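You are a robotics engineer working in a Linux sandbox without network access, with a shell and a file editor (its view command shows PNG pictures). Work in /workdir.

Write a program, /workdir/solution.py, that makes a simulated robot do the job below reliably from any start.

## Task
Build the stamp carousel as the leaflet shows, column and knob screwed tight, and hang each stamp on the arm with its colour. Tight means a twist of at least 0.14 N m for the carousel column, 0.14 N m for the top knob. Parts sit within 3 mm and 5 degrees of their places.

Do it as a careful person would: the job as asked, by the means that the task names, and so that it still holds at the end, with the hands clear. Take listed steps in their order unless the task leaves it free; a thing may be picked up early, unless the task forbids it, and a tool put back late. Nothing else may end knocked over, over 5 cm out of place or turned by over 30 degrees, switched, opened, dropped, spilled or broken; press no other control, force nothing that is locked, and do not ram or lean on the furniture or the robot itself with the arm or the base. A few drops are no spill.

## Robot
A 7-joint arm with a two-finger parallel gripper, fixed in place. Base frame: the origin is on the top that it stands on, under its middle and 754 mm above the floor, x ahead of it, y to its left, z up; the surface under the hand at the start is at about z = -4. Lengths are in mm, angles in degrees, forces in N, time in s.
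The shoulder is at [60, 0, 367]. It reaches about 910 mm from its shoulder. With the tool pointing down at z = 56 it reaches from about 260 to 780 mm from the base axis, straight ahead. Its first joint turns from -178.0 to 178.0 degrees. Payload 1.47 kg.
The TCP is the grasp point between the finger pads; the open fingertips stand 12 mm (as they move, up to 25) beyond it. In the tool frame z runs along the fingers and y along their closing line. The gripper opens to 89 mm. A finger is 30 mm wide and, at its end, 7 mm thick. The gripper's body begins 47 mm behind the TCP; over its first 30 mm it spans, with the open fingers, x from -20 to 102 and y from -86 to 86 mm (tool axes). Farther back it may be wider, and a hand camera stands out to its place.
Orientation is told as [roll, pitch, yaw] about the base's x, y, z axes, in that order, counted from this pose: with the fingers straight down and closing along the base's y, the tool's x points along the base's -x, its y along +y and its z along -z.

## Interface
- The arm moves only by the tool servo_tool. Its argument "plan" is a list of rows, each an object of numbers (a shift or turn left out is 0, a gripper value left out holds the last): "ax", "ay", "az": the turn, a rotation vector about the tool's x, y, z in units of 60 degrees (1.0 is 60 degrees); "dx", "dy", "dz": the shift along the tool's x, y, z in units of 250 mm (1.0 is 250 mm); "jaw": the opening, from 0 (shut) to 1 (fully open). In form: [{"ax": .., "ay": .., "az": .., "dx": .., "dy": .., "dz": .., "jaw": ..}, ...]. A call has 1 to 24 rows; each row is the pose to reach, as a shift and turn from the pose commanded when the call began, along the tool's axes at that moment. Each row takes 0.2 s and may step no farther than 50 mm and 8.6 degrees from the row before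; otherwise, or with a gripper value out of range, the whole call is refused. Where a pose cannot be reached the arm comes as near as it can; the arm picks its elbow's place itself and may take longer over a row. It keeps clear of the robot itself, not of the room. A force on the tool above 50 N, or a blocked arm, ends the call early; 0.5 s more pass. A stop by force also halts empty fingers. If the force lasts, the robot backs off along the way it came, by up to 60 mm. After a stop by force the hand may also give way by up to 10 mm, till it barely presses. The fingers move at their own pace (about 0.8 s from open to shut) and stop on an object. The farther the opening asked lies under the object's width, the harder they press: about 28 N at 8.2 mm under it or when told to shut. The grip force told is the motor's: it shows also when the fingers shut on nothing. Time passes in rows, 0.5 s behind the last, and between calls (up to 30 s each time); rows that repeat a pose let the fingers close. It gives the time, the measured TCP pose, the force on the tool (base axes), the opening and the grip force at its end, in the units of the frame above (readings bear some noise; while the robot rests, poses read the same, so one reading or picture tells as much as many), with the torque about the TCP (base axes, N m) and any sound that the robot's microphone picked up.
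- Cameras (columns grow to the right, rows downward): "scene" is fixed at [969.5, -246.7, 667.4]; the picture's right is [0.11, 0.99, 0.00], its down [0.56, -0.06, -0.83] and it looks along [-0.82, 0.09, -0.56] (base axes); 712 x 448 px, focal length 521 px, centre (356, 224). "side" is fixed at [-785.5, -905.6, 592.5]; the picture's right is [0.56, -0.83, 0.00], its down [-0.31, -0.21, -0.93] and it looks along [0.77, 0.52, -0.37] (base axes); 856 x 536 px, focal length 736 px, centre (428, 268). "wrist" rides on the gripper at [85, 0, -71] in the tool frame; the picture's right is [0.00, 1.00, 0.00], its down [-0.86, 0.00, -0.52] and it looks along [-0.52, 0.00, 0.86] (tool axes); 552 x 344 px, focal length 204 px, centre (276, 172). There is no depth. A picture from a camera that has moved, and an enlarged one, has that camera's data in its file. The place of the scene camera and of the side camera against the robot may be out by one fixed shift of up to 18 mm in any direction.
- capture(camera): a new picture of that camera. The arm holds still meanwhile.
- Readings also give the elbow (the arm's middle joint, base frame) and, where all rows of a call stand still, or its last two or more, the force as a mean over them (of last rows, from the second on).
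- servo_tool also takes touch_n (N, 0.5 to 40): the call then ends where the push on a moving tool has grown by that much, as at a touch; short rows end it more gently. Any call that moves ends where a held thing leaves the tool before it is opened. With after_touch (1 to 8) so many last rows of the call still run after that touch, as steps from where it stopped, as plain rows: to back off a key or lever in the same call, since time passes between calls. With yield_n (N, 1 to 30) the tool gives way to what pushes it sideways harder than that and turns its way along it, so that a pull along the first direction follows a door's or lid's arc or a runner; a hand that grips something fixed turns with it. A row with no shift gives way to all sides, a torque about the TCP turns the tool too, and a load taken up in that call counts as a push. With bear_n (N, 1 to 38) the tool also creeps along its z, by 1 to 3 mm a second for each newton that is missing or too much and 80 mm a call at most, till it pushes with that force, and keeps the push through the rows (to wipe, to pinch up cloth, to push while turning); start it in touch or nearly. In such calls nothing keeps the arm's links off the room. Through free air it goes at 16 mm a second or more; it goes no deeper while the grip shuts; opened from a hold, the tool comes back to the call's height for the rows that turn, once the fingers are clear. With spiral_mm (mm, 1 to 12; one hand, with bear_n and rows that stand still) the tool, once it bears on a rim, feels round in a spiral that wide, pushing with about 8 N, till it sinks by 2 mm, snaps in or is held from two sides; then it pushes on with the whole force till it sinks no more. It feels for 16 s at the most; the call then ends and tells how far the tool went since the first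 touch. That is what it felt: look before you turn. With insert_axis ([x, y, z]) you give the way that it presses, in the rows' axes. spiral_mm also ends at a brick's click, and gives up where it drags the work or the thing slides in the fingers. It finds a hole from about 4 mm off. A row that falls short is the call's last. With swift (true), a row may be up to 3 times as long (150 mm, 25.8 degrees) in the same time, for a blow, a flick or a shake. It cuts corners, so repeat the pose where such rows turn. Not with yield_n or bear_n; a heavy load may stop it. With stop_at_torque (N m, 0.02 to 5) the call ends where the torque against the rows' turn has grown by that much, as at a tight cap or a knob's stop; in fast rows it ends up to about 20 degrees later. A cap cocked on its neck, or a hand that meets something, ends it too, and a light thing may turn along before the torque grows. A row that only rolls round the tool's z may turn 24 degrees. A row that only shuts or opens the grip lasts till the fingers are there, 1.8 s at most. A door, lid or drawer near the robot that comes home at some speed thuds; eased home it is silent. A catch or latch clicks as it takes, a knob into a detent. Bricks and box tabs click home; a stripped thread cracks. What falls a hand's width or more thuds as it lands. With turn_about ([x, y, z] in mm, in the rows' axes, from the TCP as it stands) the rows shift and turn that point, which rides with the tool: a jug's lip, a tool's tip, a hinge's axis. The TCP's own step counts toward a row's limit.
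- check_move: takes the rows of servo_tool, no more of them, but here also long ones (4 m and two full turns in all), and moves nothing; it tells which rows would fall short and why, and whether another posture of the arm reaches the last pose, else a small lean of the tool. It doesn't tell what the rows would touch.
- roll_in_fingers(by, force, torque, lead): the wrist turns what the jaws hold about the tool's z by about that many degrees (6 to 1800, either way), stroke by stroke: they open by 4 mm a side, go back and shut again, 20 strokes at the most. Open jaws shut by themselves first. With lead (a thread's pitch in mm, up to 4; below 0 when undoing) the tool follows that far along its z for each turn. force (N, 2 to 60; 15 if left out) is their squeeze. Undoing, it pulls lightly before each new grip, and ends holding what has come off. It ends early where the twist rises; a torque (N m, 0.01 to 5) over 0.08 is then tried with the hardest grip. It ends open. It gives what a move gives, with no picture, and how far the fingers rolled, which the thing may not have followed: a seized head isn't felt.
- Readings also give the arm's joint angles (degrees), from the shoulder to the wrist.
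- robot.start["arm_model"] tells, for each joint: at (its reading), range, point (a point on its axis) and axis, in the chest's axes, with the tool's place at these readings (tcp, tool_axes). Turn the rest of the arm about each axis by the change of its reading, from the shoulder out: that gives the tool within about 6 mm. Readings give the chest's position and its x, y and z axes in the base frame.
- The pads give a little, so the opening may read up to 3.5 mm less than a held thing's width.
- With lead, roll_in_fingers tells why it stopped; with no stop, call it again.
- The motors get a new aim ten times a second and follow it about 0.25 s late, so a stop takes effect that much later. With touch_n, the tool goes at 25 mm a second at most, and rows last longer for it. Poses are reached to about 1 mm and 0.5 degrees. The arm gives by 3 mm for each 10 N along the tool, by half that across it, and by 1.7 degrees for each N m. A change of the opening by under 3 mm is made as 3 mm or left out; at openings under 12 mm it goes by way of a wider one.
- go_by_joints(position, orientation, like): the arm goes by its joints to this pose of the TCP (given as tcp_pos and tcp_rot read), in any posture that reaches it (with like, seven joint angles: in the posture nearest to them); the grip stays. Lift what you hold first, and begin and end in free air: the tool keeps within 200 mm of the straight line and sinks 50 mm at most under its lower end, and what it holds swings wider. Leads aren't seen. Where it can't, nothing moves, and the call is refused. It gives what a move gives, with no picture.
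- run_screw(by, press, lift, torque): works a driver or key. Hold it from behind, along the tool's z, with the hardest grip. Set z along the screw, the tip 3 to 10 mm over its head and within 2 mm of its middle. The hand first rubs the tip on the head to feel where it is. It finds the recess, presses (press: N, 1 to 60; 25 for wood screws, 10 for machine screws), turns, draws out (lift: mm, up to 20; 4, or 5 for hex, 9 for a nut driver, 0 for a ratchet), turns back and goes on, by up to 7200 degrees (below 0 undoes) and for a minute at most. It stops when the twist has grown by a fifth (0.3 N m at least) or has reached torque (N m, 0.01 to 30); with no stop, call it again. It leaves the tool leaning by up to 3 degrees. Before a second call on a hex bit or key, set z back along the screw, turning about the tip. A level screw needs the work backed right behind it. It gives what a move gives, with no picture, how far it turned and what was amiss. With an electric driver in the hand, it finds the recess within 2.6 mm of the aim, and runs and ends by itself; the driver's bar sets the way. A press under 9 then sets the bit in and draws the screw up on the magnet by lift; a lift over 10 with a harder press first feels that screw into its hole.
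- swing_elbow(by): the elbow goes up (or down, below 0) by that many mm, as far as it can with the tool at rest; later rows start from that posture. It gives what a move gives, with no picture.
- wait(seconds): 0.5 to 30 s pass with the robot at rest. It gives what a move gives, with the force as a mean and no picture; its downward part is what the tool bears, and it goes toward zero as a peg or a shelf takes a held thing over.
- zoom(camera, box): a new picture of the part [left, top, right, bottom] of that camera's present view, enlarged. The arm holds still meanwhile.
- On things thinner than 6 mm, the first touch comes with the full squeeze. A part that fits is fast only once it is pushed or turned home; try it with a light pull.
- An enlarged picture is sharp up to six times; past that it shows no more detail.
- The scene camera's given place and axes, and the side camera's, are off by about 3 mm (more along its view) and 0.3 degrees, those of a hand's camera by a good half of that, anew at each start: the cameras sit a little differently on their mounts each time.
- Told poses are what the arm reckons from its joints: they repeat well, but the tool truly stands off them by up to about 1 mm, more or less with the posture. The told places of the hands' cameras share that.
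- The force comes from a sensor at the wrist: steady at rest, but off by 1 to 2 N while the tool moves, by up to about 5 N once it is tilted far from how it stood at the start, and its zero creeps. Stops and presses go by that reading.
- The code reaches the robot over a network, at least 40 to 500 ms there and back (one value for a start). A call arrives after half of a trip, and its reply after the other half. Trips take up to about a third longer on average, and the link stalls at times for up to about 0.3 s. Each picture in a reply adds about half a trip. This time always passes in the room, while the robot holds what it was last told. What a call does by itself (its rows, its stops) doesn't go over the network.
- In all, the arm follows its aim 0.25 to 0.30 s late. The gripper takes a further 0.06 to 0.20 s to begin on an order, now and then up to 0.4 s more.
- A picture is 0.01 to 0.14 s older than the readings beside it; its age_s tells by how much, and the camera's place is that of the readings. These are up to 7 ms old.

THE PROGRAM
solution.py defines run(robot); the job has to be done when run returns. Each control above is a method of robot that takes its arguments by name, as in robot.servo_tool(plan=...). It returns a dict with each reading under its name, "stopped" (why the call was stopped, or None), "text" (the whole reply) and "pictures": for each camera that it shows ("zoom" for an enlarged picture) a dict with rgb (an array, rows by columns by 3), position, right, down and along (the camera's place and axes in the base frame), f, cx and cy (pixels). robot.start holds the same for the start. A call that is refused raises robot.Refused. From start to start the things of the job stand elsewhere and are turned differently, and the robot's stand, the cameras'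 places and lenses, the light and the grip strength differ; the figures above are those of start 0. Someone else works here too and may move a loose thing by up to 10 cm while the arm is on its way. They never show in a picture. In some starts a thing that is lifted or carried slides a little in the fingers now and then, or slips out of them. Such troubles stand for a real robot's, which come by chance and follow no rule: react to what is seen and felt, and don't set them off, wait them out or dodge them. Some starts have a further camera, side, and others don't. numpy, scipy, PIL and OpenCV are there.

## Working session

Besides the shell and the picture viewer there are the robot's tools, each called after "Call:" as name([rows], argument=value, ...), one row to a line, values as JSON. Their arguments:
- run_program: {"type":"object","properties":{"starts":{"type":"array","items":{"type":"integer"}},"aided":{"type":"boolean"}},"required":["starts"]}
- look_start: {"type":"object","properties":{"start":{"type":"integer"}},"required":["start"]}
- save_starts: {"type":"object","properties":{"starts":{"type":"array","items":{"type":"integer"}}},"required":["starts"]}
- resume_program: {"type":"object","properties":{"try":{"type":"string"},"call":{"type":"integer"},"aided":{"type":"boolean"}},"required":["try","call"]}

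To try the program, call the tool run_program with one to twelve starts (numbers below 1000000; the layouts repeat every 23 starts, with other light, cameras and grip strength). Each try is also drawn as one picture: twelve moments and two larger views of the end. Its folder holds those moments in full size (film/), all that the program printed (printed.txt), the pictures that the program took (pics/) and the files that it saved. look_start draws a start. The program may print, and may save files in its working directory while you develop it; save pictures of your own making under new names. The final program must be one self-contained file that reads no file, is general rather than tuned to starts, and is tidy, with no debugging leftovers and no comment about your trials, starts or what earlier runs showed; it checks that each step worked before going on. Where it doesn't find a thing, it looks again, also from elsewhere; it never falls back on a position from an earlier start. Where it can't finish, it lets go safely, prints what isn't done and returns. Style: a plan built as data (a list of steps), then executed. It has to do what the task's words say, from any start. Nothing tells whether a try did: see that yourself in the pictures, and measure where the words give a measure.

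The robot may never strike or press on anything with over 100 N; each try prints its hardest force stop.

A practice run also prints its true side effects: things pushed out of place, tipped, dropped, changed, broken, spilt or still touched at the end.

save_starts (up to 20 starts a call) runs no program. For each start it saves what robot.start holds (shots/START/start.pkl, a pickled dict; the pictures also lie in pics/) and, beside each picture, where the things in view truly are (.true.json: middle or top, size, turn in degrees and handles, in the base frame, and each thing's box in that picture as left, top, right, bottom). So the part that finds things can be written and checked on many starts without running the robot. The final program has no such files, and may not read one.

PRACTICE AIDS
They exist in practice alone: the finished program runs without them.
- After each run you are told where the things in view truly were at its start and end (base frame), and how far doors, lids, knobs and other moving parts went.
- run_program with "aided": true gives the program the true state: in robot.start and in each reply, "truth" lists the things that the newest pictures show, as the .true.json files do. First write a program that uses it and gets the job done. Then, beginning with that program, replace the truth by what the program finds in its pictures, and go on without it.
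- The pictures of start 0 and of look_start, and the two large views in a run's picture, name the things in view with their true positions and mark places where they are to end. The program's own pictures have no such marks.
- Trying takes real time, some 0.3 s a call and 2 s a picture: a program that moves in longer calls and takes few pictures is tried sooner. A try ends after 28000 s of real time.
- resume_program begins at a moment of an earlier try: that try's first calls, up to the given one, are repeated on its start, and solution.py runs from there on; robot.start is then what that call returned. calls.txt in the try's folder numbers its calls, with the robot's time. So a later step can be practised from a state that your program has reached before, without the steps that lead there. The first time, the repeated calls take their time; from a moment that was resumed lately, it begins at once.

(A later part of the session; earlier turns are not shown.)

```bash
cd /workdir && ls && wc -l src/*.py && cat src/10_head.py src/20_parts.py src/30_robot.py
```

```text
__pycache__
dev
lg
mk
pics
runs
shots
sm
solution.py
src
start0
tb
  128 src/10_head.py
  181 src/20_parts.py
  242 src/30_robot.py
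  240 src/40_view.py
  224 src/50_scene.py
  275 src/60_planner.py
  362 src/70_builder.py
   51 src/80_plan.py
 1703 total
"""Build the stamp carousel as its leaflet shows and hang each stamp on the arm with its colour.

Everything is found with the hand camera by fitting the outlines of the known parts to its
pictures. Lengths are in mm and angles in degrees; a pose is a 4 x 4 matrix in the base frame.
"""
import itertools
from dataclasses import dataclass
from functools import cached_property

import cv2
import numpy as np
from numpy.linalg import inv, norm
from scipy.optimize import least_squares
from scipy.spatial import ConvexHull
from scipy.spatial.transform import Rotation


class Trouble(Exception):
    """A step did not work as it should."""


# ---------------------------------------------------------------- geometry

UP = np.array([0.0, 0.0, 1.0])


def pose_at(position=(0, 0, 0), turn=(0, 0, 0)):
    """Pose from a position and a rotation vector; both may be stacked."""
    position, turn = np.broadcast_arrays(np.array(position, float), np.array(turn, float))
    pose = np.zeros(position.shape[:-1] + (4, 4))
    axes = Rotation.from_rotvec(np.radians(turn).reshape(-1, 3)).as_matrix()
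    pose[..., :3, :3] = axes.reshape(position.shape + (3,))
    pose[..., :3, 3] = position
    pose[..., 3, 3] = 1
    return pose


def spin(angle):
    return pose_at(turn=np.multiply.outer(angle, UP))


def shifted(pose, by):
    return pose_at(by) @ pose


def raised(pose, by):
    return shifted(pose, by * UP)


def carry(pose, points):
    """Points given in a pose's own frame, in the frame that the pose is given in."""
    points = np.asarray(points, float)
    if points.ndim == 1:
        return pose[..., :3, :3] @ points + pose[..., :3, 3]
    return points @ np.swapaxes(pose[..., :3, :3], -1, -2) + pose[..., None, :3, 3]


def turn_of(pose):
    return Rotation.from_matrix(pose[..., :3, :3]).as_rotvec(degrees=True)


def unwound_turns(poses):
    """Rotation vectors of a run of poses that go on past half a turn instead of jumping back."""
    turns = [np.zeros(3)]
    for turn in turn_of(poses):
        turns.append(min(turn, turn - 360 * unit(turn), key=lambda option: norm(option - turns[-1])))
    return np.array(turns[1:])


def apart(a, b):
    """Distance and angle between two poses."""
    return norm(a[:3, 3] - b[:3, 3]), norm(turn_of(inv(a) @ b))


def between(a, b, share):
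    step = inv(a) @ b
    return a @ pose_at(np.multiply.outer(share, step[:3, 3]), np.multiply.outer(share, turn_of(step)))


def tilt_of(pose):
    return np.degrees(np.arccos(np.clip(pose[..., 2, 2], -1, 1)))


def bearing(vector):
    return np.degrees(np.arctan2(vector[..., 1], vector[..., 0]))


def yaw_of(pose):
    """The turn about the vertical that is left when the pose's tilt is taken out."""
    return np.degrees(np.arctan2(pose[..., 1, 0] - pose[..., 0, 1], pose[..., 0, 0] + pose[..., 1, 1]))


def upright(pose):
    return pose_at(pose[:3, 3], yaw_of(pose) * UP)


def wrapped(angle):
    return (angle + 180) % 360 - 180


def unit(vectors):
    return vectors / np.maximum(norm(vectors, axis=-1, keepdims=True), 1e-9)


def circle(radius, height, angles):
    angles = np.radians(angles)
    return np.stack(np.broadcast_arrays(radius * np.cos(angles), radius * np.sin(angles), height), -1)


def shares(length, pitch):
    """Middles of the equal pieces, none longer than pitch, that a length divides into (0 to 1)."""
    count = max(1, int(np.ceil(length / pitch)))
    return (np.arange(count) + 0.5) / count


def grid(*axes):
    return np.array(list(itertools.product(*axes)), float)


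def span(reach, pitch):
    count = int(round(reach / pitch))
    return np.arange(-count, count + 1) * pitch


def sideways(reach, pitch=1):
    return grid(span(reach, pitch), span(reach, pitch), [0])


# ---------------------------------------------------------------- the parts

ARM_THICKNESS = 4.0
FORK = [(-11.6, 6.0), (-11.2, 7.2), (-5.6, 12.2), (1.9, 13.3), (14.9, 12.0), (15.8, 9.2),
        (9.4, 5.75), (4.9, 5.75), (1.2, 7.5), (-2.9, 6.8), (-6.1, 4.0), (-7.3, 0.0)]


@dataclass(frozen=True)
class Shape:
    """A body of revolution that stands on its origin; a wheel also has four forked arms."""

    profile: tuple          # (radius, height) from the bottom up
    rings: tuple = ()       # circles on the surface that show as edges
    seat: float = 0         # distance of a wheel's fork seats from its axis
    handle: float = 0       # height of the middle of the stretch by which it is gripped
    width: float = 0        # of that stretch
    grip_height: float = 0  # where the fingertips cross its axis
    grip_shift: float = 11  # how far toward their lower corner leaning fingers take it
    tilts: tuple = ()       # at which it comes to rest when it does not stand

    @cached_property
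    def radii(self):
        return np.array(self.profile, float)[:, 0]

    @cached_property
    def heights(self):
        return np.array(self.profile, float)[:, 1]

    @property
    def height(self):
        return self.heights[-1]

    @property
    def radius(self):
        return self.seat + 18 if self.seat else self.radii.max()

    @property
    def middle(self):
        return self.height / 2 * UP

    @cached_property
    def cloud(self):
        """Points spread over the surface."""
        points = [[self.height * UP]]
        for low, high in itertools.pairwise(np.array(self.profile, float)):
            for r, z in np.linspace(low, high, 2 + int(norm(high - low) / 10)):
                points.append(circle(r, z, 360 * shares(2 * np.pi * r, min(9, 1.1 * r))))
        if self.seat:
            arm = [(x, y) for x in np.arange(18, self.seat - 10, 8) for y in (-6, 6)]
            arm += [(self.seat + x, side * y) for x, y in FORK[2:5] + [(8, 12.7)] for side in (-1, 1)]
            points += list(carry(spin(np.arange(4) * 90), np.insert(arm, 2, ARM_THICKNESS, axis=1)))
        return np.unique(np.concatenate(points).round(2), axis=0)

    @cached_property
    def boxes(self):
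        """Lower and upper corners of two crossed boxes that about hold the shape."""
        long, short = self.radius, 13.5 if self.seat else 0.6 * self.radius
        return np.array([[(-x, -y, 0), (x, y, self.height)] for x, y in ((long, short), (short, long))])

    def stances(self, tilts):
        """Poses in which it rests at these tilts, turned every way, with its middle over the origin."""
        turns = np.arange(0, 90, 3) if self.seat else 360 * shares(np.pi * self.height, 4)
        poses = np.concatenate([spin(turns if self.seat or tilt % 180 else [0]) @ pose_at(turn=(0, tilt, 0))
                                for tilt in tilts]) @ pose_at(-self.middle)
        return shifted(poses, np.outer(-carry(poses, self.cloud)[..., 2].min(1), UP))

    def hides(self, points, eye, margin=-0.25):
        """Which points lie behind this shape as the eye sees it (all in the shape's frame)."""
        rays = unit(eye - points)
        flat = rays[:, :2]
        nearest = -np.sum(points[:, :2] * flat, 1) / np.maximum(np.sum(flat ** 2, 1), 1e-9)
        rise = np.where(abs(rays[:, 2:]) < 1e-6, 1e-6, rays[:, 2:])
        ways = np.c_[(self.heights - points[:, 2:]) / rise, np.maximum(nearest, 1.5)]
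        probes = points[:, None] + ways[..., None] * rays[:, None]
        radii = np.c_[np.tile(self.radii, (len(points), 1)),
                      np.interp(probes[:, -1, 2], self.heights, self.radii, left=-99, right=-99)]
        hidden = np.any((ways > 1.2) & (norm(probes[..., :2], axis=2) < radii + margin), axis=1)
        if self.seat:
            way = (ARM_THICKNESS / 2 - points[:, 2:]) / rise
            across, along = np.sort(abs(points + way * rays)[:, :2], axis=1).T
            half_width = np.where(along > self.seat - 12, 13.5, 6.5) + margin
            hidden |= (way[:, 0] > 6) & (along < self.seat + 16 + margin) & (across < half_width)
        return hidden

    def outline(self, eye, pitch):
        """Points on the edges that the eye sees, and the edges' directions there."""
        edges = [*self._round_edges(eye, pitch), *self._arm_edges(eye, pitch)]
        points = np.concatenate([p for p, _ in edges])
        directions = np.concatenate([np.broadcast_to(d, p.shape) for p, d in edges])
        seen = ~self.hides(points, eye)
        return points[seen], unit(directions[seen])

    def _round_edges(self, eye, pitch):
        distance, toward = norm(eye[:2]) + 1e-6, bearing(eye)
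        corners = np.array([(0, 0), *self.profile, (0, self.height)], float)

        def faces(k, angles):
            (r, z), (dr, dz) = corners[k], corners[k + 1] - corners[k]
            return dz * (distance * np.cos(np.radians(angles - toward)) - r) > dr * (eye[2] - z)

        for k, (r, z) in enumerate(self.profile, 1):
            angles = 360 * shares(2 * np.pi * r, pitch)
            if (r, z) not in self.rings:
                angles = angles[faces(k - 1, angles) != faces(k, angles)]
                yield circle(r, z, angles), circle(1, 0, angles + 90)
            dr, dz = corners[k + 1] - corners[k]
            cosine = (r + dr * (eye[2] - z) / dz) / distance if dz else 2
            for side in (-1, 1) if abs(cosine) < 1 else ():
                angle, part = toward + side * np.degrees(np.arccos(cosine)), shares(dz, pitch)
                yield circle(r + dr * part, z + dz * part, angle), circle(dr, dz, angle)
        for r, z in self.rings:
            angles = 360 * shares(2 * np.pi * max(r, 10), pitch)
            yield circle(r, z, angles), circle(1, 0, angles + 90)

    def _arm_edges(self, eye, pitch):
        half = np.array([(11, 6, 0)] + [(self.seat + x, y, 0) for x, y in FORK])
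        for turn in spin(np.arange(4) * 90) if self.seat else ():
            for a, b in itertools.pairwise(carry(turn, np.r_[half, half[-2::-1] * (1, -1, 1)])):
                wall_shows = np.cross(UP, b - a) @ (eye - a) > 0
                level = ARM_THICKNESS * (wall_shows != (eye[2] > 0))
                yield a + np.outer(shares(norm(b - a), pitch), b - a) + level * UP, b - a


def stamp_shape(radius):
    profile = ((radius - 1, 0), (radius - 1, 2), (radius, 2), (radius, 14), (4.5, 21), (4.5, 45),
               (9.5, 50), (11.5, 51.5), (11.5, 63.5), (9, 67))
    return Shape(profile, handle=57.5, width=23, grip_height=44.5, tilts=(90 + 1.15 * (radius - 11.5),))


def wheel_shape(seat, **grip):
    return Shape(((12, 0), (12, 22)), ((5.6, 21.5),), seat, handle=15, width=24, **grip)


FOOT = Shape(((69, 0), (69, 9), (15.5, 14), (13, 20), (4, 20), (4, 25.5), (3, 28)), ((4, 20),))
COLUMN = Shape(((12.2, 0), (12.2, 31), (9, 36), (9, 75), (5, 75), (5, 191), (4, 192.5), (4, 198), (3, 200.5)),
               ((12.2, 31), (9, 36), (9, 75), (5, 191), (3, 200.5)),
               handle=175, width=10, grip_height=166, tilts=(92.6,))
SPACER = Shape(((8.75, 0), (8.75, 72)), ((8.75, 72), (5.6, 71.5)), handle=58, width=17.6, grip_height=50, tilts=(90,))
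KNOB = Shape(((13.7, 0), (13.7, 16.4), (8.5, 21)), ((13.7, 16.4),),
             handle=9, width=28, grip_height=4.5, tilts=(22, 36, 90, 180))
LARGE_WHEEL = wheel_shape(64, grip_height=10, grip_shift=3)
SMALL_WHEEL = wheel_shape(40, grip_height=8.5, grip_shift=7)
LARGE_STAMP, SMALL_STAMP = stamp_shape(18), stamp_shape(12)

# The colours of a wheel's arms, anticlockwise from its x axis. The leaflet's view from above
# has the two lists lying over each other.
ARM_COLOURS = {"large wheel": ("red", "blue", "green", "yellow"),
               "small wheel": ("orange", "purple", "teal", "white")}
FORKS = {f"{colour} stamp": (wheel, 90 * k)
         for wheel, colours in ARM_COLOURS.items() for k, colour in enumerate(colours)}
SHAPES = {"foot": FOOT, "column": COLUMN, "large wheel": LARGE_WHEEL, "spacer": SPACER,
          "small wheel": SMALL_WHEEL, "knob": KNOB,
          **{name: LARGE_STAMP if wheel == "large wheel" else SMALL_STAMP for name, (wheel, _) in FORKS.items()}}
ORDER = ("column", "large wheel", "yellow stamp", "green stamp", "blue stamp", "red stamp",
         "spacer", "small wheel", "knob", "white stamp", "teal stamp", "purple stamp", "orange stamp")
STACK = {"column": 20, "large wheel": 95, "spacer": 117, "small wheel": 189, "knob": 212.5}
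COLUMN_TOP = STACK["column"] + COLUMN.height
THREAD_LENGTH = {"column": 4.5, "knob": 7.5}
THREAD_PITCH = 1.25
STAMP_HANGS_AT = 47.8  # the height on a stamp that rests on the top of its fork
BOARD_SIZE = (180, 60, 12)
PEG_HEIGHT = 19


@dataclass(eq=False)
class Part:
    name: str
    shape: Shape
    pose: np.ndarray = None  # where it was last seen
    quality: float = 0       # how well it showed; zero while it is missing
    mounted: bool = False

    @property
    def middle(self):
        return carry(self.pose, self.shape.middle)

    @property
    def cloud(self):
        return carry(self.pose, self.shape.cloud)


# ---------------------------------------------------------------- the robot

FULL_GAP = 89.0
PALM = 46.0  # behind the TCP
GIVE = np.array([0.15, 0.15, 0.3])  # of the arm with the fingers down, in mm for each newton
FINGERS_DOWN = pose_at(turn=(180, 0, 0))  # with the camera toward +x
ZERO_ORIENTATION = np.diag([-1.0, 1.0, -1.0])
PLATE = np.array([(-142, -135, 50), (142, 218, 102)], float)  # lower and upper corner of the arm's base plate
POLE = np.array([-100.0, 170.0])
CAMERA_BOX = np.array([(77, -18, -99), (110, 18, -66)])


def fingertip(gap):
    """How far the fingertips stand beyond the TCP at this opening."""
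    return 25 - (gap - 14) ** 2 / 433


def hand_axes(heading, lean):
    """Fingers down with the camera toward the heading; the hand leans toward the camera by lean."""
    return spin(heading) @ pose_at(turn=np.multiply.outer(lean, (0, 1, 0))) @ FINGERS_DOWN


def finger_boxes(gap):
    """Lower and upper corners of boxes that hold the fingers and the palm."""
    half, tip = gap / 2, fingertip(gap)
    finger = np.array([[(-16, half, tip - 40), (16, half + 7, tip)],
                       [(-9, half, tip - 45), (9, half + 14, tip - 7)],
                       [(-16, half, -PALM), (16, half + 20, tip - 35)],
                       [(-7, half, -65 - 0.3 * gap), (7, 55 + 0.36 * gap, tip - 47)]])
    return np.concatenate([finger, np.sort(finger * (1, -1, 1), axis=1), [[(-25, -51, -83), (25, 51, -PALM)]]])


def hand_boxes(gap):
    """The same for the whole hand with its camera and the wrist."""
    return np.concatenate([finger_boxes(gap),
                           [[(-37, -51, -150), (37, 51, -83)], [(-48, -55, -290), (48, 55, -150)],
                            [(-55, -19, -125), (-28, 19, -83)], [(30, -8, -125), (85, 8, -88)], CAMERA_BOX]])


class OpenFingers:
    """The edges of the fully open fingers that the hand camera sees against the background."""

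    middle, height, seat = np.zeros(3), 35, 0
    EDGES = np.array([[(-11, 44.4, 12.3), (11, 44.4, 12.3)], [(-14.5, 44.4, -22), (-14.5, 44.4, 9)],
                      [(16, 51.4, -6), (16, 51.4, 8)]])

    def outline(self, eye, pitch):
        start, end = np.r_[self.EDGES, self.EDGES * (1, -1, 1)].swapaxes(0, 1)
        points = start + np.multiply.outer(shares(40, pitch), end - start)
        return points.reshape(-1, 3), np.tile(unit(end - start), (len(points), 1))


def length_to_segment(points, a, b):
    share = np.clip(np.sum((points - a) * (b - a), -1) / np.sum((b - a) ** 2 + 1e-9, -1), 0, 1)
    return norm(points - a - share[..., None] * (b - a), axis=-1)


class Chain:
    """The arm's kinematics, for many postures at once."""

    def __init__(self, start):
        model = start["arm_model"]
        chest = np.array(start["chest position"])
        self.rest, self.limits = np.array(model["at"]), np.array(model["range"])
        self.points, self.axes = model["point"] + chest, unit(np.array(model["axis"]))
        self.tool = pose_at(model["tcp"] + chest, turn_of(np.array(model["tool_axes"]).T))
        self.shoulder = self.points[0]

    def forward(self, joints):
        """Tool poses, and a point and the axis of each joint."""
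        link, points, axes = np.eye(4), [], []
        for point, axis, angle in zip(self.points, self.axes, (joints - self.rest).T):
            link = link @ pose_at(point, np.outer(angle, axis)) @ pose_at(-point)
            points.append(carry(link, point))
            axes.append(link[:, :3, :3] @ axis)
        return link @ self.tool, np.stack(points, 1), np.stack(axes, 1)

    def solve(self, goals, joints=None, swivel=None):
        """Postures for the goals, and how awkward each one is.

        They are those nearest to joints, or else those with the third joint at swivel.
        """
        rounds, free = 12, np.ones((len(goals), 7, 1), bool)
        if joints is None:
            rounds, outward = 35, bearing(goals[:, :3, 3] - self.shoulder)
            joints = np.tile([0.0, -10, 0, 130, 0, 55, 0], (len(goals), 1))
            joints[:, 0], joints[:, 6] = outward, wrapped(outward - yaw_of(goals @ FINGERS_DOWN))
        for left in range(rounds, -1, -1):
            tools, points, axes = self.forward(joints)
            miss = np.c_[(goals - tools)[:, :3, 3] / 5, turn_of(goals @ inv(tools))]
            sweep = np.radians(np.cross(axes, tools[:, None, :3, 3] - points)) / 5
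            transposed = np.concatenate([sweep, axes], 2) * free
            jacobian = transposed.swapaxes(1, 2)
            wish = np.zeros(joints.shape + (1,))
            if swivel is not None and left > 4:
                wish[:, 2, 0], wish[:, 4, 0] = 0.5 * (swivel - joints[:, 2]), -0.2 * joints[:, 4]
            gain = np.linalg.solve(jacobian @ transposed + 1e-3 * np.eye(6), miss[..., None] - jacobian @ wish)
            step = (wish + transposed @ gain)[..., 0]
            joints = joints + step * 15 / np.maximum(15, abs(step).max(1, keepdims=True))
            folded = joints[:, 3] > self.limits[3, 1] - 2
            joints[folded, 3], free[folded, 3] = self.limits[3, 1] - 2, False
        return joints, np.where(norm(miss, axis=1) < 0.2, self.awkwardness(joints), np.inf)

    def advance(self, goals, joints):
        """The same for an arm that moves on from joints: it holds its elbow back where that would hit."""
        onward, costs = self.solve(goals, joints)
        stuck = np.isinf(costs)
        if stuck.any():
            onward[stuck], costs[stuck] = self.solve(goals[stuck], joints[stuck], joints[stuck, 2])
        return onward, costs + 2 * stuck

    def awkwardness(self, joints):
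        """Grows as a posture nears a joint's end, full stretch or the robot's own body."""
        tools, points, axes = self.forward(joints)
        elbow, wrist, flange = points[:, 3], points[:, 4], points[:, 6]
        elbow_housing = elbow + 30 * (unit(wrist - elbow) - axes[:, 3])
        housing = self.shoulder, self.shoulder + 90 * axes[:, 1]
        play = np.minimum(joints - self.limits[:, 0], self.limits[:, 1] - joints)
        room = np.c_[(play - (5, 3, 5, 0, 5, 5, 8)) / (25, 20, 25, 8, 90, 25, 35),
                     (length_to_segment(wrist, *housing) - 132) / 30,
                     (length_to_segment(flange, *housing) - 135) / 30,
                     (length_to_segment(carry(tools, CAMERA_BOX.mean(0)), *housing) - 90) / 40,
                     (646 - norm(wrist - self.shoulder, axis=1)) / 25,
                     (length_to_segment(POLE, self.shoulder[:2], elbow_housing[:, :2]) - 112) / 50,
                     (elbow[:, 2] - 280) / 100,
                     (wrist[:, 2] - 118) / 30]
        cost = 4 * np.sum(np.clip(1 - room, 0, 1) ** 2, 1) + (abs(joints[:, 2]) + abs(joints[:, 4])) / 60
        return np.where(room.min(1) > 0, cost + abs(joints[:, 6]) / 200, np.inf)


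class Arm:
    """Moves the robot and keeps its latest readings."""

    def __init__(self, robot):
        self.robot, self.reading = robot, robot.start
        self.aim = self.pose  # the pose last commanded, from which the next rows count
        self.hitch = None     # why the last move ended early

    @property
    def pose(self):
        turn = Rotation.from_euler("xyz", self.reading["tcp_rot"], degrees=True).as_matrix()
        return pose_at(self.reading["tcp_pos"], turn_of(turn @ ZERO_ORIENTATION))

    @property
    def joints(self):
        return np.array(self.reading["joint angles"])

    @property
    def gap(self):
        return self.reading["finger_gap"]

    @property
    def force(self):
        return np.array(self.reading.get("mean force", self.reading["force"]))

    @property
    def twist(self):
        """The torque that works against a clockwise turn about the vertical."""
        return self.reading["ft_torque"][2]

    @property
    def on_aim(self):
        distance, angle = apart(self.pose, self.aim)
        return distance < 2.5 + 0.8 * norm(self.force) and angle < 1.5 + 0.2 * norm(self.force)

    @staticmethod
    def rows(steps):
        rows = np.c_[steps[:, :3, 3] / 250, unwound_turns(steps) / 60].tolist()
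        return [dict(zip(("dx", "dy", "dz", "ax", "ay", "az"), row)) for row in rows]

    def servo(self, steps, **options):
        """Goes through poses given in the frame of the aim; tells whether it got to the last."""
        self.reading = self.robot.servo_tool(plan=self.rows(steps), **options)
        self.aim, self.hitch = self.aim @ steps[-1], self.reading["stopped"]
        if not self.hitch and "out of reach" in self.reading["text"]:
            self.hitch = "the arm fell short of its goal"
        if self.hitch:
            self.aim = self.pose
            return False
        if not self.on_aim:
            self.rest()
        if norm(self.force) < 2:
            self.aim = between(self.aim, self.pose, 0.35 if self.on_aim else 0.7)
        return True

    def follow(self, path, pace=45, turn_pace=8, **options):
        """Goes straight from pose to pose, so many mm and degrees a row; tells whether it got there."""
        poses = []
        for a, b in itertools.pairwise([self.aim, *path]):
            distance, angle = apart(a, b)
            count = int(max(distance / pace, angle / turn_pace)) + 1
            poses += list(between(a, b, np.arange(1, count + 1) / count))
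        while poses:
            steps = inv(self.aim) @ np.array(poses[:24])
            fits = norm(np.diff(unwound_turns(steps), axis=0, prepend=0), axis=1) < turn_pace + 0.5
            steps = steps[np.logical_and.accumulate(fits)]
            if not self.servo(steps, **options):
                return False
            del poses[:len(steps)]
        return True

    def can_follow(self, path):
        return "fall short" not in self.robot.check_move(plan=self.rows(inv(self.aim) @ path))["text"]

    def take_posture(self, goal, joints):
        angles = Rotation.from_matrix(goal[:3, :3] @ ZERO_ORIENTATION).as_euler("xyz", degrees=True)
        try:
            self.reading = self.robot.go_by_joints(position=goal[:3, 3].tolist(), orientation=angles.tolist(),
                                                   like=joints.tolist())
        except self.robot.Refused:
            return False
        self.aim = self.pose
        return not self.reading["stopped"]

    def set_gap(self, gap):
        self.reading = self.robot.servo_tool(plan=[{"jaw": float(min(1, gap / FULL_GAP))}])

    def roll(self, angle, turn_pace=23, lead=0, **options):
        """Turns clockwise about the tool's own axis; tells whether it turned all the way."""
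        angles = np.outer(np.linspace(0, angle, 3)[1:], UP)
        return self.follow(self.aim @ pose_at(angles * lead / 360, angles), turn_pace=turn_pace, **options)

    def bear(self, force):
        """Springs the arm against what the hand touches until that pushes back with this force, or yields."""
        start = self.pose
        for _ in range(5):
            excess = self.force - force
            if norm(excess) < 3 or apart(start, self.pose)[0] > 2:
                return
            self.follow([shifted(self.aim, GIVE * np.clip(excess, -12, 12))], pace=2)

    def feel_down(self):
        """Feels round on a rim until the load sinks over it, and pushes on downward."""
        self.reading = self.robot.servo_tool(plan=[{}, {}], bear_n=5, spiral_mm=3,
                                             insert_axis=(-self.aim[2, :3]).tolist())
        P('FEEL', self.reading['stopped'], self.reading.get('the tool went since the first touch'))  #DEV
        self.aim = self.pose

    def rest(self):
        self.reading = self.robot.wait(seconds=0.5)
```

```bash
cd /workdir && cat src/40_view.py src/50_scene.py
```

```text
# ---------------------------------------------------------------- pictures

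# Colours as logarithms of their red, green and blue against those of the desk.
COLOURS = {"red": (0.0, -0.92, -0.9), "blue": (-0.95, -0.52, 0.06), "green": (-0.92, -0.25, -0.72),
           "yellow": (0.24, 0.08, -1.01), "orange": (0.27, -0.29, -0.9), "purple": (-0.35, -0.63, 0.0),
           "teal": (-1.09, -0.24, -0.15), "white": (0.26, 0.32, 0.34)}


def darker(tones):
    return -tones.max(-1) / 3


def more_vivid(tones):
    return np.ptp(tones, axis=-1) / 2


def warmer(tones):
    return (tones[..., 0] - tones[..., 2]) / 2


def camera_pose(picture):
    axes = np.c_[picture["right"], picture["down"], picture["along"]]
    return pose_at(picture["position"], turn_of(axes))


def sample(image, pixels):
    """The image's values at the pixels; zero outside of it."""
    form = pixels.shape[:-1] + image.shape[2:]
    if not pixels.size:
        return np.zeros(form)
    return cv2.remap(image, pixels.reshape(len(pixels), -1, 2).astype(np.float32), None, cv2.INTER_LINEAR).reshape(form)


def colour_distance(seen, name):
    """How far a colour lies from a named one, whatever its brightness."""
    seen, named = seen - np.mean(seen), COLOURS[name] - np.mean(COLOURS[name])
    return norm(seen / max(norm(seen), 0.35) - named / max(norm(named), 0.35))


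@dataclass
class Sighting:
    """Where a shape fits a picture, the share of its outline that shows, and the edges found."""

    pose: np.ndarray
    quality: float = 0
    points: np.ndarray = None
    pixels: np.ndarray = None
    normals: np.ndarray = None
    hits: int = 0
    view: object = None

    def misses(self, pose):
        """How far from the edges, in pixels, the outline runs with the shape at that pose."""
        return np.sum((self.view.pixels(carry(pose, self.points)) - self.pixels) * self.normals, -1)

    def keep_height(self, expected, slack=0):
        """One picture tells distance poorly: slides the shape along the line of sight to the height expected."""
        middle = self.points.mean(0)
        ray, rise = carry(self.pose, middle) - self.view.eye, carry(expected - self.pose, middle)[2]
        self.pose = shifted(self.pose, ray / ray[2] * (rise - np.clip(rise, -slack, slack)))


class View:
    """One picture of the hand camera."""

    def __init__(self, picture, tool, mount, hand):
        self.tool, self.camera = tool, tool @ mount
        self.focal, self.centre = picture["f"], np.array([picture["cx"], picture["cy"]]) - 0.5
        self.image = picture["rgb"].astype(np.float32)
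        self.free = np.zeros(self.image.shape[:2], np.float32)
        self.free[3:-3, 3:-3] = 1
        for box in hand:
            corners = self.pixels(carry(self.tool, grid(*box.T)))
            cv2.fillConvexPoly(self.free, cv2.convexHull(corners.round().astype(np.int32)), 0)

    @property
    def eye(self):
        return self.camera[:3, 3]

    def pixels(self, points):
        local = carry(inv(self.camera), points)
        return self.centre + self.focal * local[..., :2] / np.maximum(local[..., 2:], 1)

    def scale(self, point):
        """Pixels to a millimetre at that point."""
        return self.focal / max(carry(inv(self.camera), point)[2], 1)

    def shows(self, points, others=()):
        """Which points are in the picture and not behind the hand, the robot's plate or the other parts."""
        seen = sample(self.free, self.pixels(points)) > 0.99
        walls = np.sort((PLATE[:, None] - points) / (self.eye - points + 1e-9), axis=0)
        seen &= np.maximum(walls[0].max(1), 0) > walls[1].min(1)
        for part in others:
            local = inv(part.pose)
            seen &= ~part.shape.hides(carry(local, points), carry(local, self.eye), margin=1)
        return seen

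    def slopes(self, blur):
        """The picture's gradient, as products xx, xy and yy summed over the colours."""
        smooth = cv2.GaussianBlur(self.image, (0, 0), blur)
        x, y = cv2.Sobel(smooth, -1, 1, 0, scale=blur / 8), cv2.Sobel(smooth, -1, 0, 1, scale=blur / 8)
        return np.dstack([np.mean(product, 2) * self.free for product in (x * x, x * y, y * y)])

    def edges(self, shape, pose, others, pitch):
        """The visible outline: points in the shape's frame, their pixels, and normals in the picture."""
        points, directions = shape.outline(carry(inv(pose), self.eye), pitch)
        seen = self.shows(carry(pose, points), others)
        pixels = self.pixels(carry(pose, points[seen]))
        along = unit(self.pixels(carry(pose, (points + 0.1 * directions)[seen])) - pixels)
        return points[seen], pixels, along[:, ::-1] * (1, -1), seen.mean()

    @staticmethod
    def across(slopes, normals):
        """Squared gradient along the normals, and how much it looks like an edge there (-1 to 1)."""
        x, y = normals.T
        square = np.sum(slopes * np.c_[x * x, 2 * x * y, y * y][:, None], 2)
        total = slopes[..., 0] + slopes[..., 2]
        return np.maximum(square, 0), (2 * square - total) / (total + 12)

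    def match(self, shape, poses, shifts, others=(), pitch=1):
        """The one of the poses, moved by one of the shifts, whose outline shows best."""
        blur = 0.8 * max(1, pitch * self.scale(carry(poses[0], shape.middle)))
        slopes, best, best_score = self.slopes(blur), poses[len(poses) // 2], 0
        for pose in poses:
            points, _, normals, share = self.edges(shape, pose, others, 4)
            if share > 0.3:
                pixels = self.pixels(carry(pose, points)[:, None] + shifts)
                scores = self.across(sample(slopes, pixels), normals)[1].mean(0) * len(points) ** 0.3
                if scores.max() > best_score:
                    best, best_score = shifted(pose, shifts[scores.argmax()]), scores.max()
        return best

    def fit(self, shape, pose, play, others=(), frame=None):
        """Draws the outline onto the picture's edges.

        play tells how far the shape is apt to be off, along and about the axes of the frame.
        """
        frame = pose_at(carry(pose, shape.middle)) if frame is None else frame
        scale, slopes = self.scale(carry(pose, shape.middle)), self.slopes(1)
        tolerance = np.hypot(0.5, 0.25 * scale)

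        def moved(steps):
            return frame @ pose_at((steps * play)[..., :3], (steps * play)[..., 3:]) @ inv(frame) @ pose

        step = np.zeros(6)
        for reach in (2.5, 1.8, 1.2, 0.8, 0.8):
            points, pixels, normals, share = self.edges(shape, moved(step), others, 2)
            if share < 0.2:
                return Sighting(pose)
            offsets = span(reach * scale + 1.5, 0.5)
            square, likeness = self.across(sample(slopes, pixels[:, None] + offsets[:, None] * normals[:, None]), normals)
            low, mid, high = np.sqrt(square[:, :-2]), np.sqrt(square[:, 1:-1]), np.sqrt(square[:, 2:])
            merit = (mid >= low) * (mid > high) * (likeness[:, 1:-1] > 0.2) * mid ** 0.5
            pick = np.arange(len(points)), np.argmax(merit * np.exp(-(offsets[1:-1] / offsets[-1]) ** 2), 1)
            found = merit[pick] > 0
            peak = offsets[1:-1][pick[1]] + 0.25 * (high - low)[pick] / np.maximum(2 * mid - low - high, 1e-6)[pick]
            pixels += peak[:, None] * normals
            sighting = Sighting(pose, 0, points[found], pixels[found], normals[found], view=self)
            for _ in range(4):
                misses = sighting.misses(moved(step + np.r_[np.zeros((1, 6)), np.eye(6)] / 100)) / tolerance
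                jacobian, weights = (misses[1:] - misses[0]) * 100, 0.25 / (1 + (0.8 * misses[0] / reach) ** 2)
                step -= np.linalg.solve(jacobian * weights @ jacobian.T + np.eye(6), jacobian @ (weights * misses[0]) + step)
        sighting.pose = moved(step)
        sighting.hits = np.sum(abs(sighting.misses(sighting.pose)) < 2 * tolerance)
        sighting.quality = sighting.hits / len(points)
        return sighting

    def locate(self, shape, pose, play, others=(), frame=None):
        """Seeks the shape within three times its play of the pose, and fits it there."""
        frame = pose_at(carry(pose, shape.middle)) if frame is None else frame
        reach = 3 * play * (play >= 2) * (1, 1, 1, 1, 1, bool(shape.seat))
        shifts = grid(span(reach[0], 1), span(reach[1], 1), span(reach[2], 3 if reach[1] else 1)) @ frame[:3, :3].T
        turns = grid(*(span(angle, min(3, 150 / shape.height)) for angle in reach[3:]))
        rough = self.match(shape, frame @ pose_at(turn=turns) @ inv(frame) @ pose, shifts, others)
        near, far = (self.fit(shape, start, play, others, frame) for start in (pose, rough))
        return far if far.quality > near.quality + 0.05 and far.hits > near.hits else near

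    @cached_property
    def tones(self):
        return np.log(self.image + 12)

    def tones_at(self, points, others=()):
        return sample(self.tones, self.pixels(points))[self.shows(points, others)]

    @cached_property
    def desk_tone(self):
        tones = self.tones[self.free > 0]
        return np.median(tones[tones.min(1) >= np.quantile(tones.min(1), 0.6)], 0)

    def spots(self, sign, level):
        """Places on the desk where the picture has a patch of that kind, the plainest first."""
        pitch = sign.outer / 6.4
        across = span(560, pitch)
        places = np.dstack(np.broadcast_arrays(self.eye[0] + across[:, None], self.eye[1] + across, level + sign.height))
        plan = sample(self.tones, np.clip(self.pixels(places), 0, np.array(self.free.shape[::-1]) - 1))
        plan = cv2.GaussianBlur(plan, (0, 0), 0.5)
        inner, outer = (np.array([np.roll(plan, step[:2].round().astype(int), (0, 1))
                                  for step in circle(radius / pitch, 0, np.arange(0, 360, 30))])
                        for radius in (sign.inner, sign.outer))
        light = outer.mean(-1) > self.desk_tone.mean() - 1.1
        score = np.quantile(sign.contrast(inner - outer) * light, 1 - sign.share, axis=0)
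        peaks = (score == cv2.dilate(score, np.ones((7, 7)))) & (score > 0.06)
        spots = places[peaks][np.argsort(-score[peaks])]
        return spots[self.shows(spots)]


class Camera:
    """Takes the hand camera's pictures."""

    def __init__(self, arm):
        self.arm, self.first = arm, arm.reading["pictures"]["wrist"]
        self.told_mount = self.mount = inv(arm.pose) @ camera_pose(self.first)

    def preview(self):
        """The geometry of the picture that would be taken now."""
        return View(self.first, self.arm.pose, self.mount, finger_boxes(self.arm.gap))

    def view(self, points=None, masked=True):
        """A new picture, enlarged round the points if they are given."""
        if points is None:
            picture = self.arm.robot.capture(camera="wrist")["pictures"]["wrist"]
        else:
            size, pixels = np.array(self.first["rgb"].shape[1::-1]), self.preview().pixels(points.reshape(-1, 3))
            low, high = np.clip([pixels.min(0) - 8, pixels.max(0) + 8], 0, size)
            half = size * max(np.max((high - low) / size), 1 / 6) / 2
            middle = np.clip((low + high) / 2, half, size - half)
            box = np.r_[middle - half, middle + half].round().astype(int).tolist()
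            picture = self.arm.robot.zoom(camera="wrist", box=box)["pictures"]["zoom"]
        hand = finger_boxes(self.arm.gap) if masked else ()
        return View(picture, camera_pose(picture) @ inv(self.told_mount), self.mount, hand)

    def calibrate(self):
        """Finds how the camera sits on its mount from the fully open fingers; tells whether they showed."""
        view = self.view(carry(self.arm.pose, grid((-18, 20), (-56, 56), (-24, 16))), masked=False)
        sighting = view.locate(OpenFingers(), view.tool, np.array([3, 3, 3, 0.1, 0.1, 0.1]), frame=view.camera)
        if sighting.quality > 0.65:
            self.mount = inv(sighting.pose) @ view.camera
        return sighting.quality > 0.65


# ---------------------------------------------------------------- finding the parts

# How far a part is apt to be off along and about x, y and z.
STANDING = np.array([3, 3, 0.5, 0.25, 0.25, 3])
UPRIGHT = np.array([3, 3, 4, 0.25, 0.25, 3])
ANY_WAY = np.array([3, 3, 2, 4, 4, 4])
ON_COLUMN = np.array([2, 2, 0.5, 1.5, 1.5, 15])
IN_FINGERS = np.array([3, 0.4, 4, 0.5, 6, 1.5])
SLID_IN_FINGERS = np.array([5, 0.4, 6, 0.5, 17, 2])

FOUND, SURE, STILL_THERE = 0.66, 0.78, 0.5  # shares of an outline that have to show


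@dataclass(frozen=True)
class Sign:
    """A kind of patch in a wide picture, and the shapes that may stand within reach of it."""

    contrast: object  # of an inner against an outer circle
    height: float
    inner: float
    outer: float
    share: float      # of the way round that has the contrast
    reach: float
    shapes: tuple
    floor: float = 0


SIGNS = (Sign(darker, 10, 45, 96, 0.8, 30, (FOOT,)),
         Sign(more_vivid, 35, 8, 24, 0.8, 32, (LARGE_STAMP, SMALL_STAMP)),
         Sign(darker, 14, 8, 26, 0.7, 11, (LARGE_WHEEL, SMALL_WHEEL)),
         Sign(warmer, 12, 17, 56, 0.65, 135, (COLUMN,), BOARD_SIZE[2]),
         Sign(warmer, 12, 17, 56, 0.65, 110, (SPACER,), BOARD_SIZE[2]),
         Sign(darker, 13, 10, 21, 0.9, 14, (KNOB,)))


class Scene:
    """What is known of the parts' places, and the looking that keeps it true."""

    def __init__(self, camera):
        self.camera = camera
        self.parts = {name: Part(name, shape) for name, shape in SHAPES.items()}
        self.foot = self.parts["foot"]
        self.yaws = {}  # of the wheels on the column
        self.board = np.zeros((0, 3))

    @property
    def level(self):
        """The height of the desk."""
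        return -4.0 if self.foot.pose is None else self.foot.pose[2, 3]

    def known(self, but=None):
        return [part for part in self.parts.values()
                if part.quality and part is not but and (self.foot.quality or not part.mounted)]

    def place_of(self, name):
        """Where a part belongs on the carousel as it stands."""
        if name in STACK:
            return raised(self.foot.pose, STACK[name]) @ spin(self.yaws.get(name, 0))
        wheel, angle = FORKS[name]
        return self.place_of(wheel) @ spin(angle) @ pose_at((SHAPES[wheel].seat, 0, ARM_THICKNESS - STAMP_HANGS_AT))

    def move_carousel(self, position):
        """Takes over the foot's place; its height counts only while it stands bare."""
        rise = 0 if self.parts["column"].mounted else position[2] - self.level
        self.foot.pose = pose_at((*position[:2], self.level + rise))
        for part in self.parts.values():
            if part.quality and part is not self.foot:
                part.pose = self.place_of(part.name) if part.mounted else raised(part.pose, rise)

    def lose(self, part):
        """Marks a part as missing, to be sought first on the desk under its last place."""
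        part.pose, part.quality, part.mounted = pose_at((*part.middle[:2], self.level)), 0, False

    def note_board(self):
        """The spacer's peg is in the middle of the board, and the column's lies along it."""
        spacer, column = self.parts["spacer"].middle, self.parts["column"].middle
        length, width, height = BOARD_SIZE
        board = pose_at((*spacer[:2], self.level), bearing(column - spacer) * UP)
        self.board = carry(board, np.r_[grid(span(length / 2, 7.5), span(width / 2, 7.5), [height]),
                                        grid(span(60, 60), [0], height + np.linspace(0, PEG_HEIGHT, 3))])

    def settle(self, part):
        """Lifts a part that was taken to rest on the desk onto the board, if it lies over that."""
        if norm((self.board - part.middle)[:, :2], axis=1).min(initial=np.inf) < 6:
            part.pose = raised(part.pose, max(0, self.board[0, 2] - part.cloud[:, 2].min()))

    def in_view(self, part, share=0.65):
        return self.camera.preview().edges(part.shape, part.pose, self.known(part), 4)[3] > share

    def sight(self, part, play=None, frame=None):
        """Looks at a part where it is thought to be."""
        if play is None:
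            play = UPRIGHT if tilt_of(part.pose) < 5 else ANY_WAY
        view, others = self.camera.view(part.cloud[:, None] + sideways(1) * max(8, 2 * play[4])), self.known(part)
        sighting = view.locate(part.shape, part.pose, play, others, frame)
        if part.shape.seat:
            sighting.pose = sighting.pose @ spin(self.colour_turn(view, part.name, sighting.pose, others) or 0)
        return sighting

    def measure(self, part):
        """Takes over where a part is if it shows near its last place; tells whether it did."""
        sighting = self.sight(part)
        if sighting.quality < STILL_THERE:
            return False
        if part.mounted:
            sighting.keep_height(self.place_of(part.name), slack=3)
        if part is self.foot:
            self.move_carousel(sighting.pose[:3, 3])
        else:
            part.pose = sighting.pose
        return True

    def measure_carousel(self, by, slack=0):
        """Takes over where the carousel stands from a look at one of its parts; tells whether it showed.

        A shift of less than slack is put down to the look itself.
        """
        sighting = self.sight(by, ON_COLUMN if by.shape.seat else STANDING)
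        P('GAUGE', by.name, slack, '%.2f' % sighting.quality, (sighting.pose - by.pose)[:2, 3], '%.1f' % wrapped(yaw_of(sighting.pose) - yaw_of(by.pose))) if slack else 0  #DEV
        if sighting.quality < STILL_THERE:
            return False
        marks = circle(by.shape.seat, 0 if by.shape.seat else by.shape.height, np.arange(0, 360, 90))
        seen, expected = carry(sighting.pose, marks), carry(by.pose, marks)
        if norm((seen - expected)[:, :2], axis=1).max() > slack:
            for wheel in ARM_COLOURS if by.shape.seat else ():
                if wheel == by.name or not self.parts[wheel].mounted:
                    self.yaws[wheel] = yaw_of(sighting.pose)
            self.move_carousel(seen.mean(0))
        return True

    def confirm_carousel(self):
        """A last look at the carousel before a part goes on; tells whether it is there, as far as can be seen."""
        if not self.parts["column"].mounted:
            return self.measure(self.foot)
        gauge = [self.foot, *(self.parts[wheel] for wheel in ARM_COLOURS if self.parts[wheel].mounted)][-1]
        return not self.in_view(gauge, 0.35) or self.measure_carousel(gauge, slack=4)

    def review(self, point, but=None):
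        """Checks the loose parts round a point and seeks those that are gone; tells whether all were there."""
        gone = False
        for part in self.known(but):
            if not part.mounted and norm((part.middle - point)[:2]) < 230 and self.in_view(part):
                sighting = self.sight(part)
                if sighting.quality < STILL_THERE or norm((sighting.pose - part.pose)[:2, 3]) > 8:
                    gone, part.quality = True, 0
        if gone:
            self.glance()
        return not gone

    @staticmethod
    def colour_turn(view, name, pose, others):
        """The turn that puts a wheel's x axis on its first colour; None if its strips don't tell."""
        shape, colours = SHAPES[name], ARM_COLOURS[name]
        strip, others = grid(np.linspace(16, shape.seat - 16, 6), (-2, 0, 2), [4.5]), [Part(name, shape, pose), *others]
        tones = [view.tones_at(carry(pose @ spin(90 * k), strip), others) for k in range(4)]
        seen = {k: np.median(tone, 0) - view.desk_tone for k, tone in enumerate(tones) if len(tone) > 5}
        misfits = np.array([sum(colour_distance(tone, colours[(k - first) % 4]) for k, tone in seen.items())
                            for first in range(4)])
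        return 90 * misfits.argmin() if np.diff(np.sort(misfits))[0] > 1 else None

    @staticmethod
    def stamp_name(view, shape, pose, others):
        head = shape.cloud[shape.cloud[:, 2] > 51] * (0.8, 0.8, 1)
        tones = view.tones_at(carry(pose, head), others) - view.desk_tone
        if len(tones) < len(head) / 2:
            return None
        tone = np.median(tones[more_vivid(tones) >= np.median(more_vivid(tones))], 0)
        return min((name for name in FORKS if SHAPES[name] is shape),
                   key=lambda name: colour_distance(tone, name.split()[0]))

    def glance(self, thorough=False):
        """Looks for the missing parts where they were last seen and at the patches of one wide picture."""
        wide = self.camera.view()
        for sign in SIGNS:
            parts = [part for part in self.parts.values() if part.shape in sign.shapes and not part.quality]
            spots = [part.middle for part in parts if part.pose is not None and self.in_view(part)]
            looks = 8 if thorough else 4
            for spot in [*spots, *wide.spots(sign, self.level)] if parts else ():
                taken = any(norm(wide.pixels(part.cloud) - wide.pixels(spot), axis=1).min() < 7 * wide.scale(spot)
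                            for part in self.known())
                if not taken and norm((spot - wide.eye)[:2]) < (560 if thorough else 450):
                    looks -= not self.examine(sign, np.r_[spot[:2], self.level + sign.floor], thorough)
                if not looks or all(part.quality for part in parts):
                    break

    def examine(self, sign, spot, thorough):
        """Tries the sign's shapes on an enlarged picture of the spot; tells whether one was there."""
        width = sign.reach + max(shape.radius for shape in sign.shapes) + 20 * thorough
        view = self.camera.view(spot + grid((-width, width), (-width, width), (0, sign.shapes[0].height)))
        pitch, others = 1 + sign.reach // 100, self.known()
        shifts = sideways(sign.reach, pitch)
        for part in others:
            shifts = shifts[norm((spot + shifts - part.middle)[:, :2], axis=1) > 21]
        trials = [(shape, (0,)) for shape in sign.shapes]
        trials += [(shape, shape.tilts) for shape in sign.shapes if shape.tilts and (thorough or shape is KNOB)]
        best, best_shape = Sighting(None, FOUND), None
        for shape, tilts in trials if len(shifts) else ():
            if best.quality > SURE and any(tilts):
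                break
            rough = view.match(shape, shifted(shape.stances(tilts), spot), shifts, others, pitch)
            sighting = view.fit(shape, rough, ANY_WAY if any(tilts) else UPRIGHT, others)
            if sighting.quality > best.quality and view.edges(shape, sighting.pose, others, 4)[3] > 0.7:
                best, best_shape = sighting, shape
                if shape is not FOOT:
                    best.keep_height(rough)
        return best_shape is not None and self.enter(view, best_shape, best, others)

    def enter(self, view, shape, sighting, others):
        name, turn = next(name for name in SHAPES if SHAPES[name] is shape), 0
        if name in FORKS:
            name = self.stamp_name(view, shape, sighting.pose, others)
        elif shape.seat:
            turn = self.colour_turn(view, name, sighting.pose, others)
        part = self.parts.get(name)
        if part is None or turn is None or part.mounted or part.quality > sighting.quality:
            return False
        if part is self.foot:
            self.move_carousel(sighting.pose[:3, 3])
        else:
            part.pose = sighting.pose @ spin(turn)
        part.quality = sighting.quality
        return True
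```

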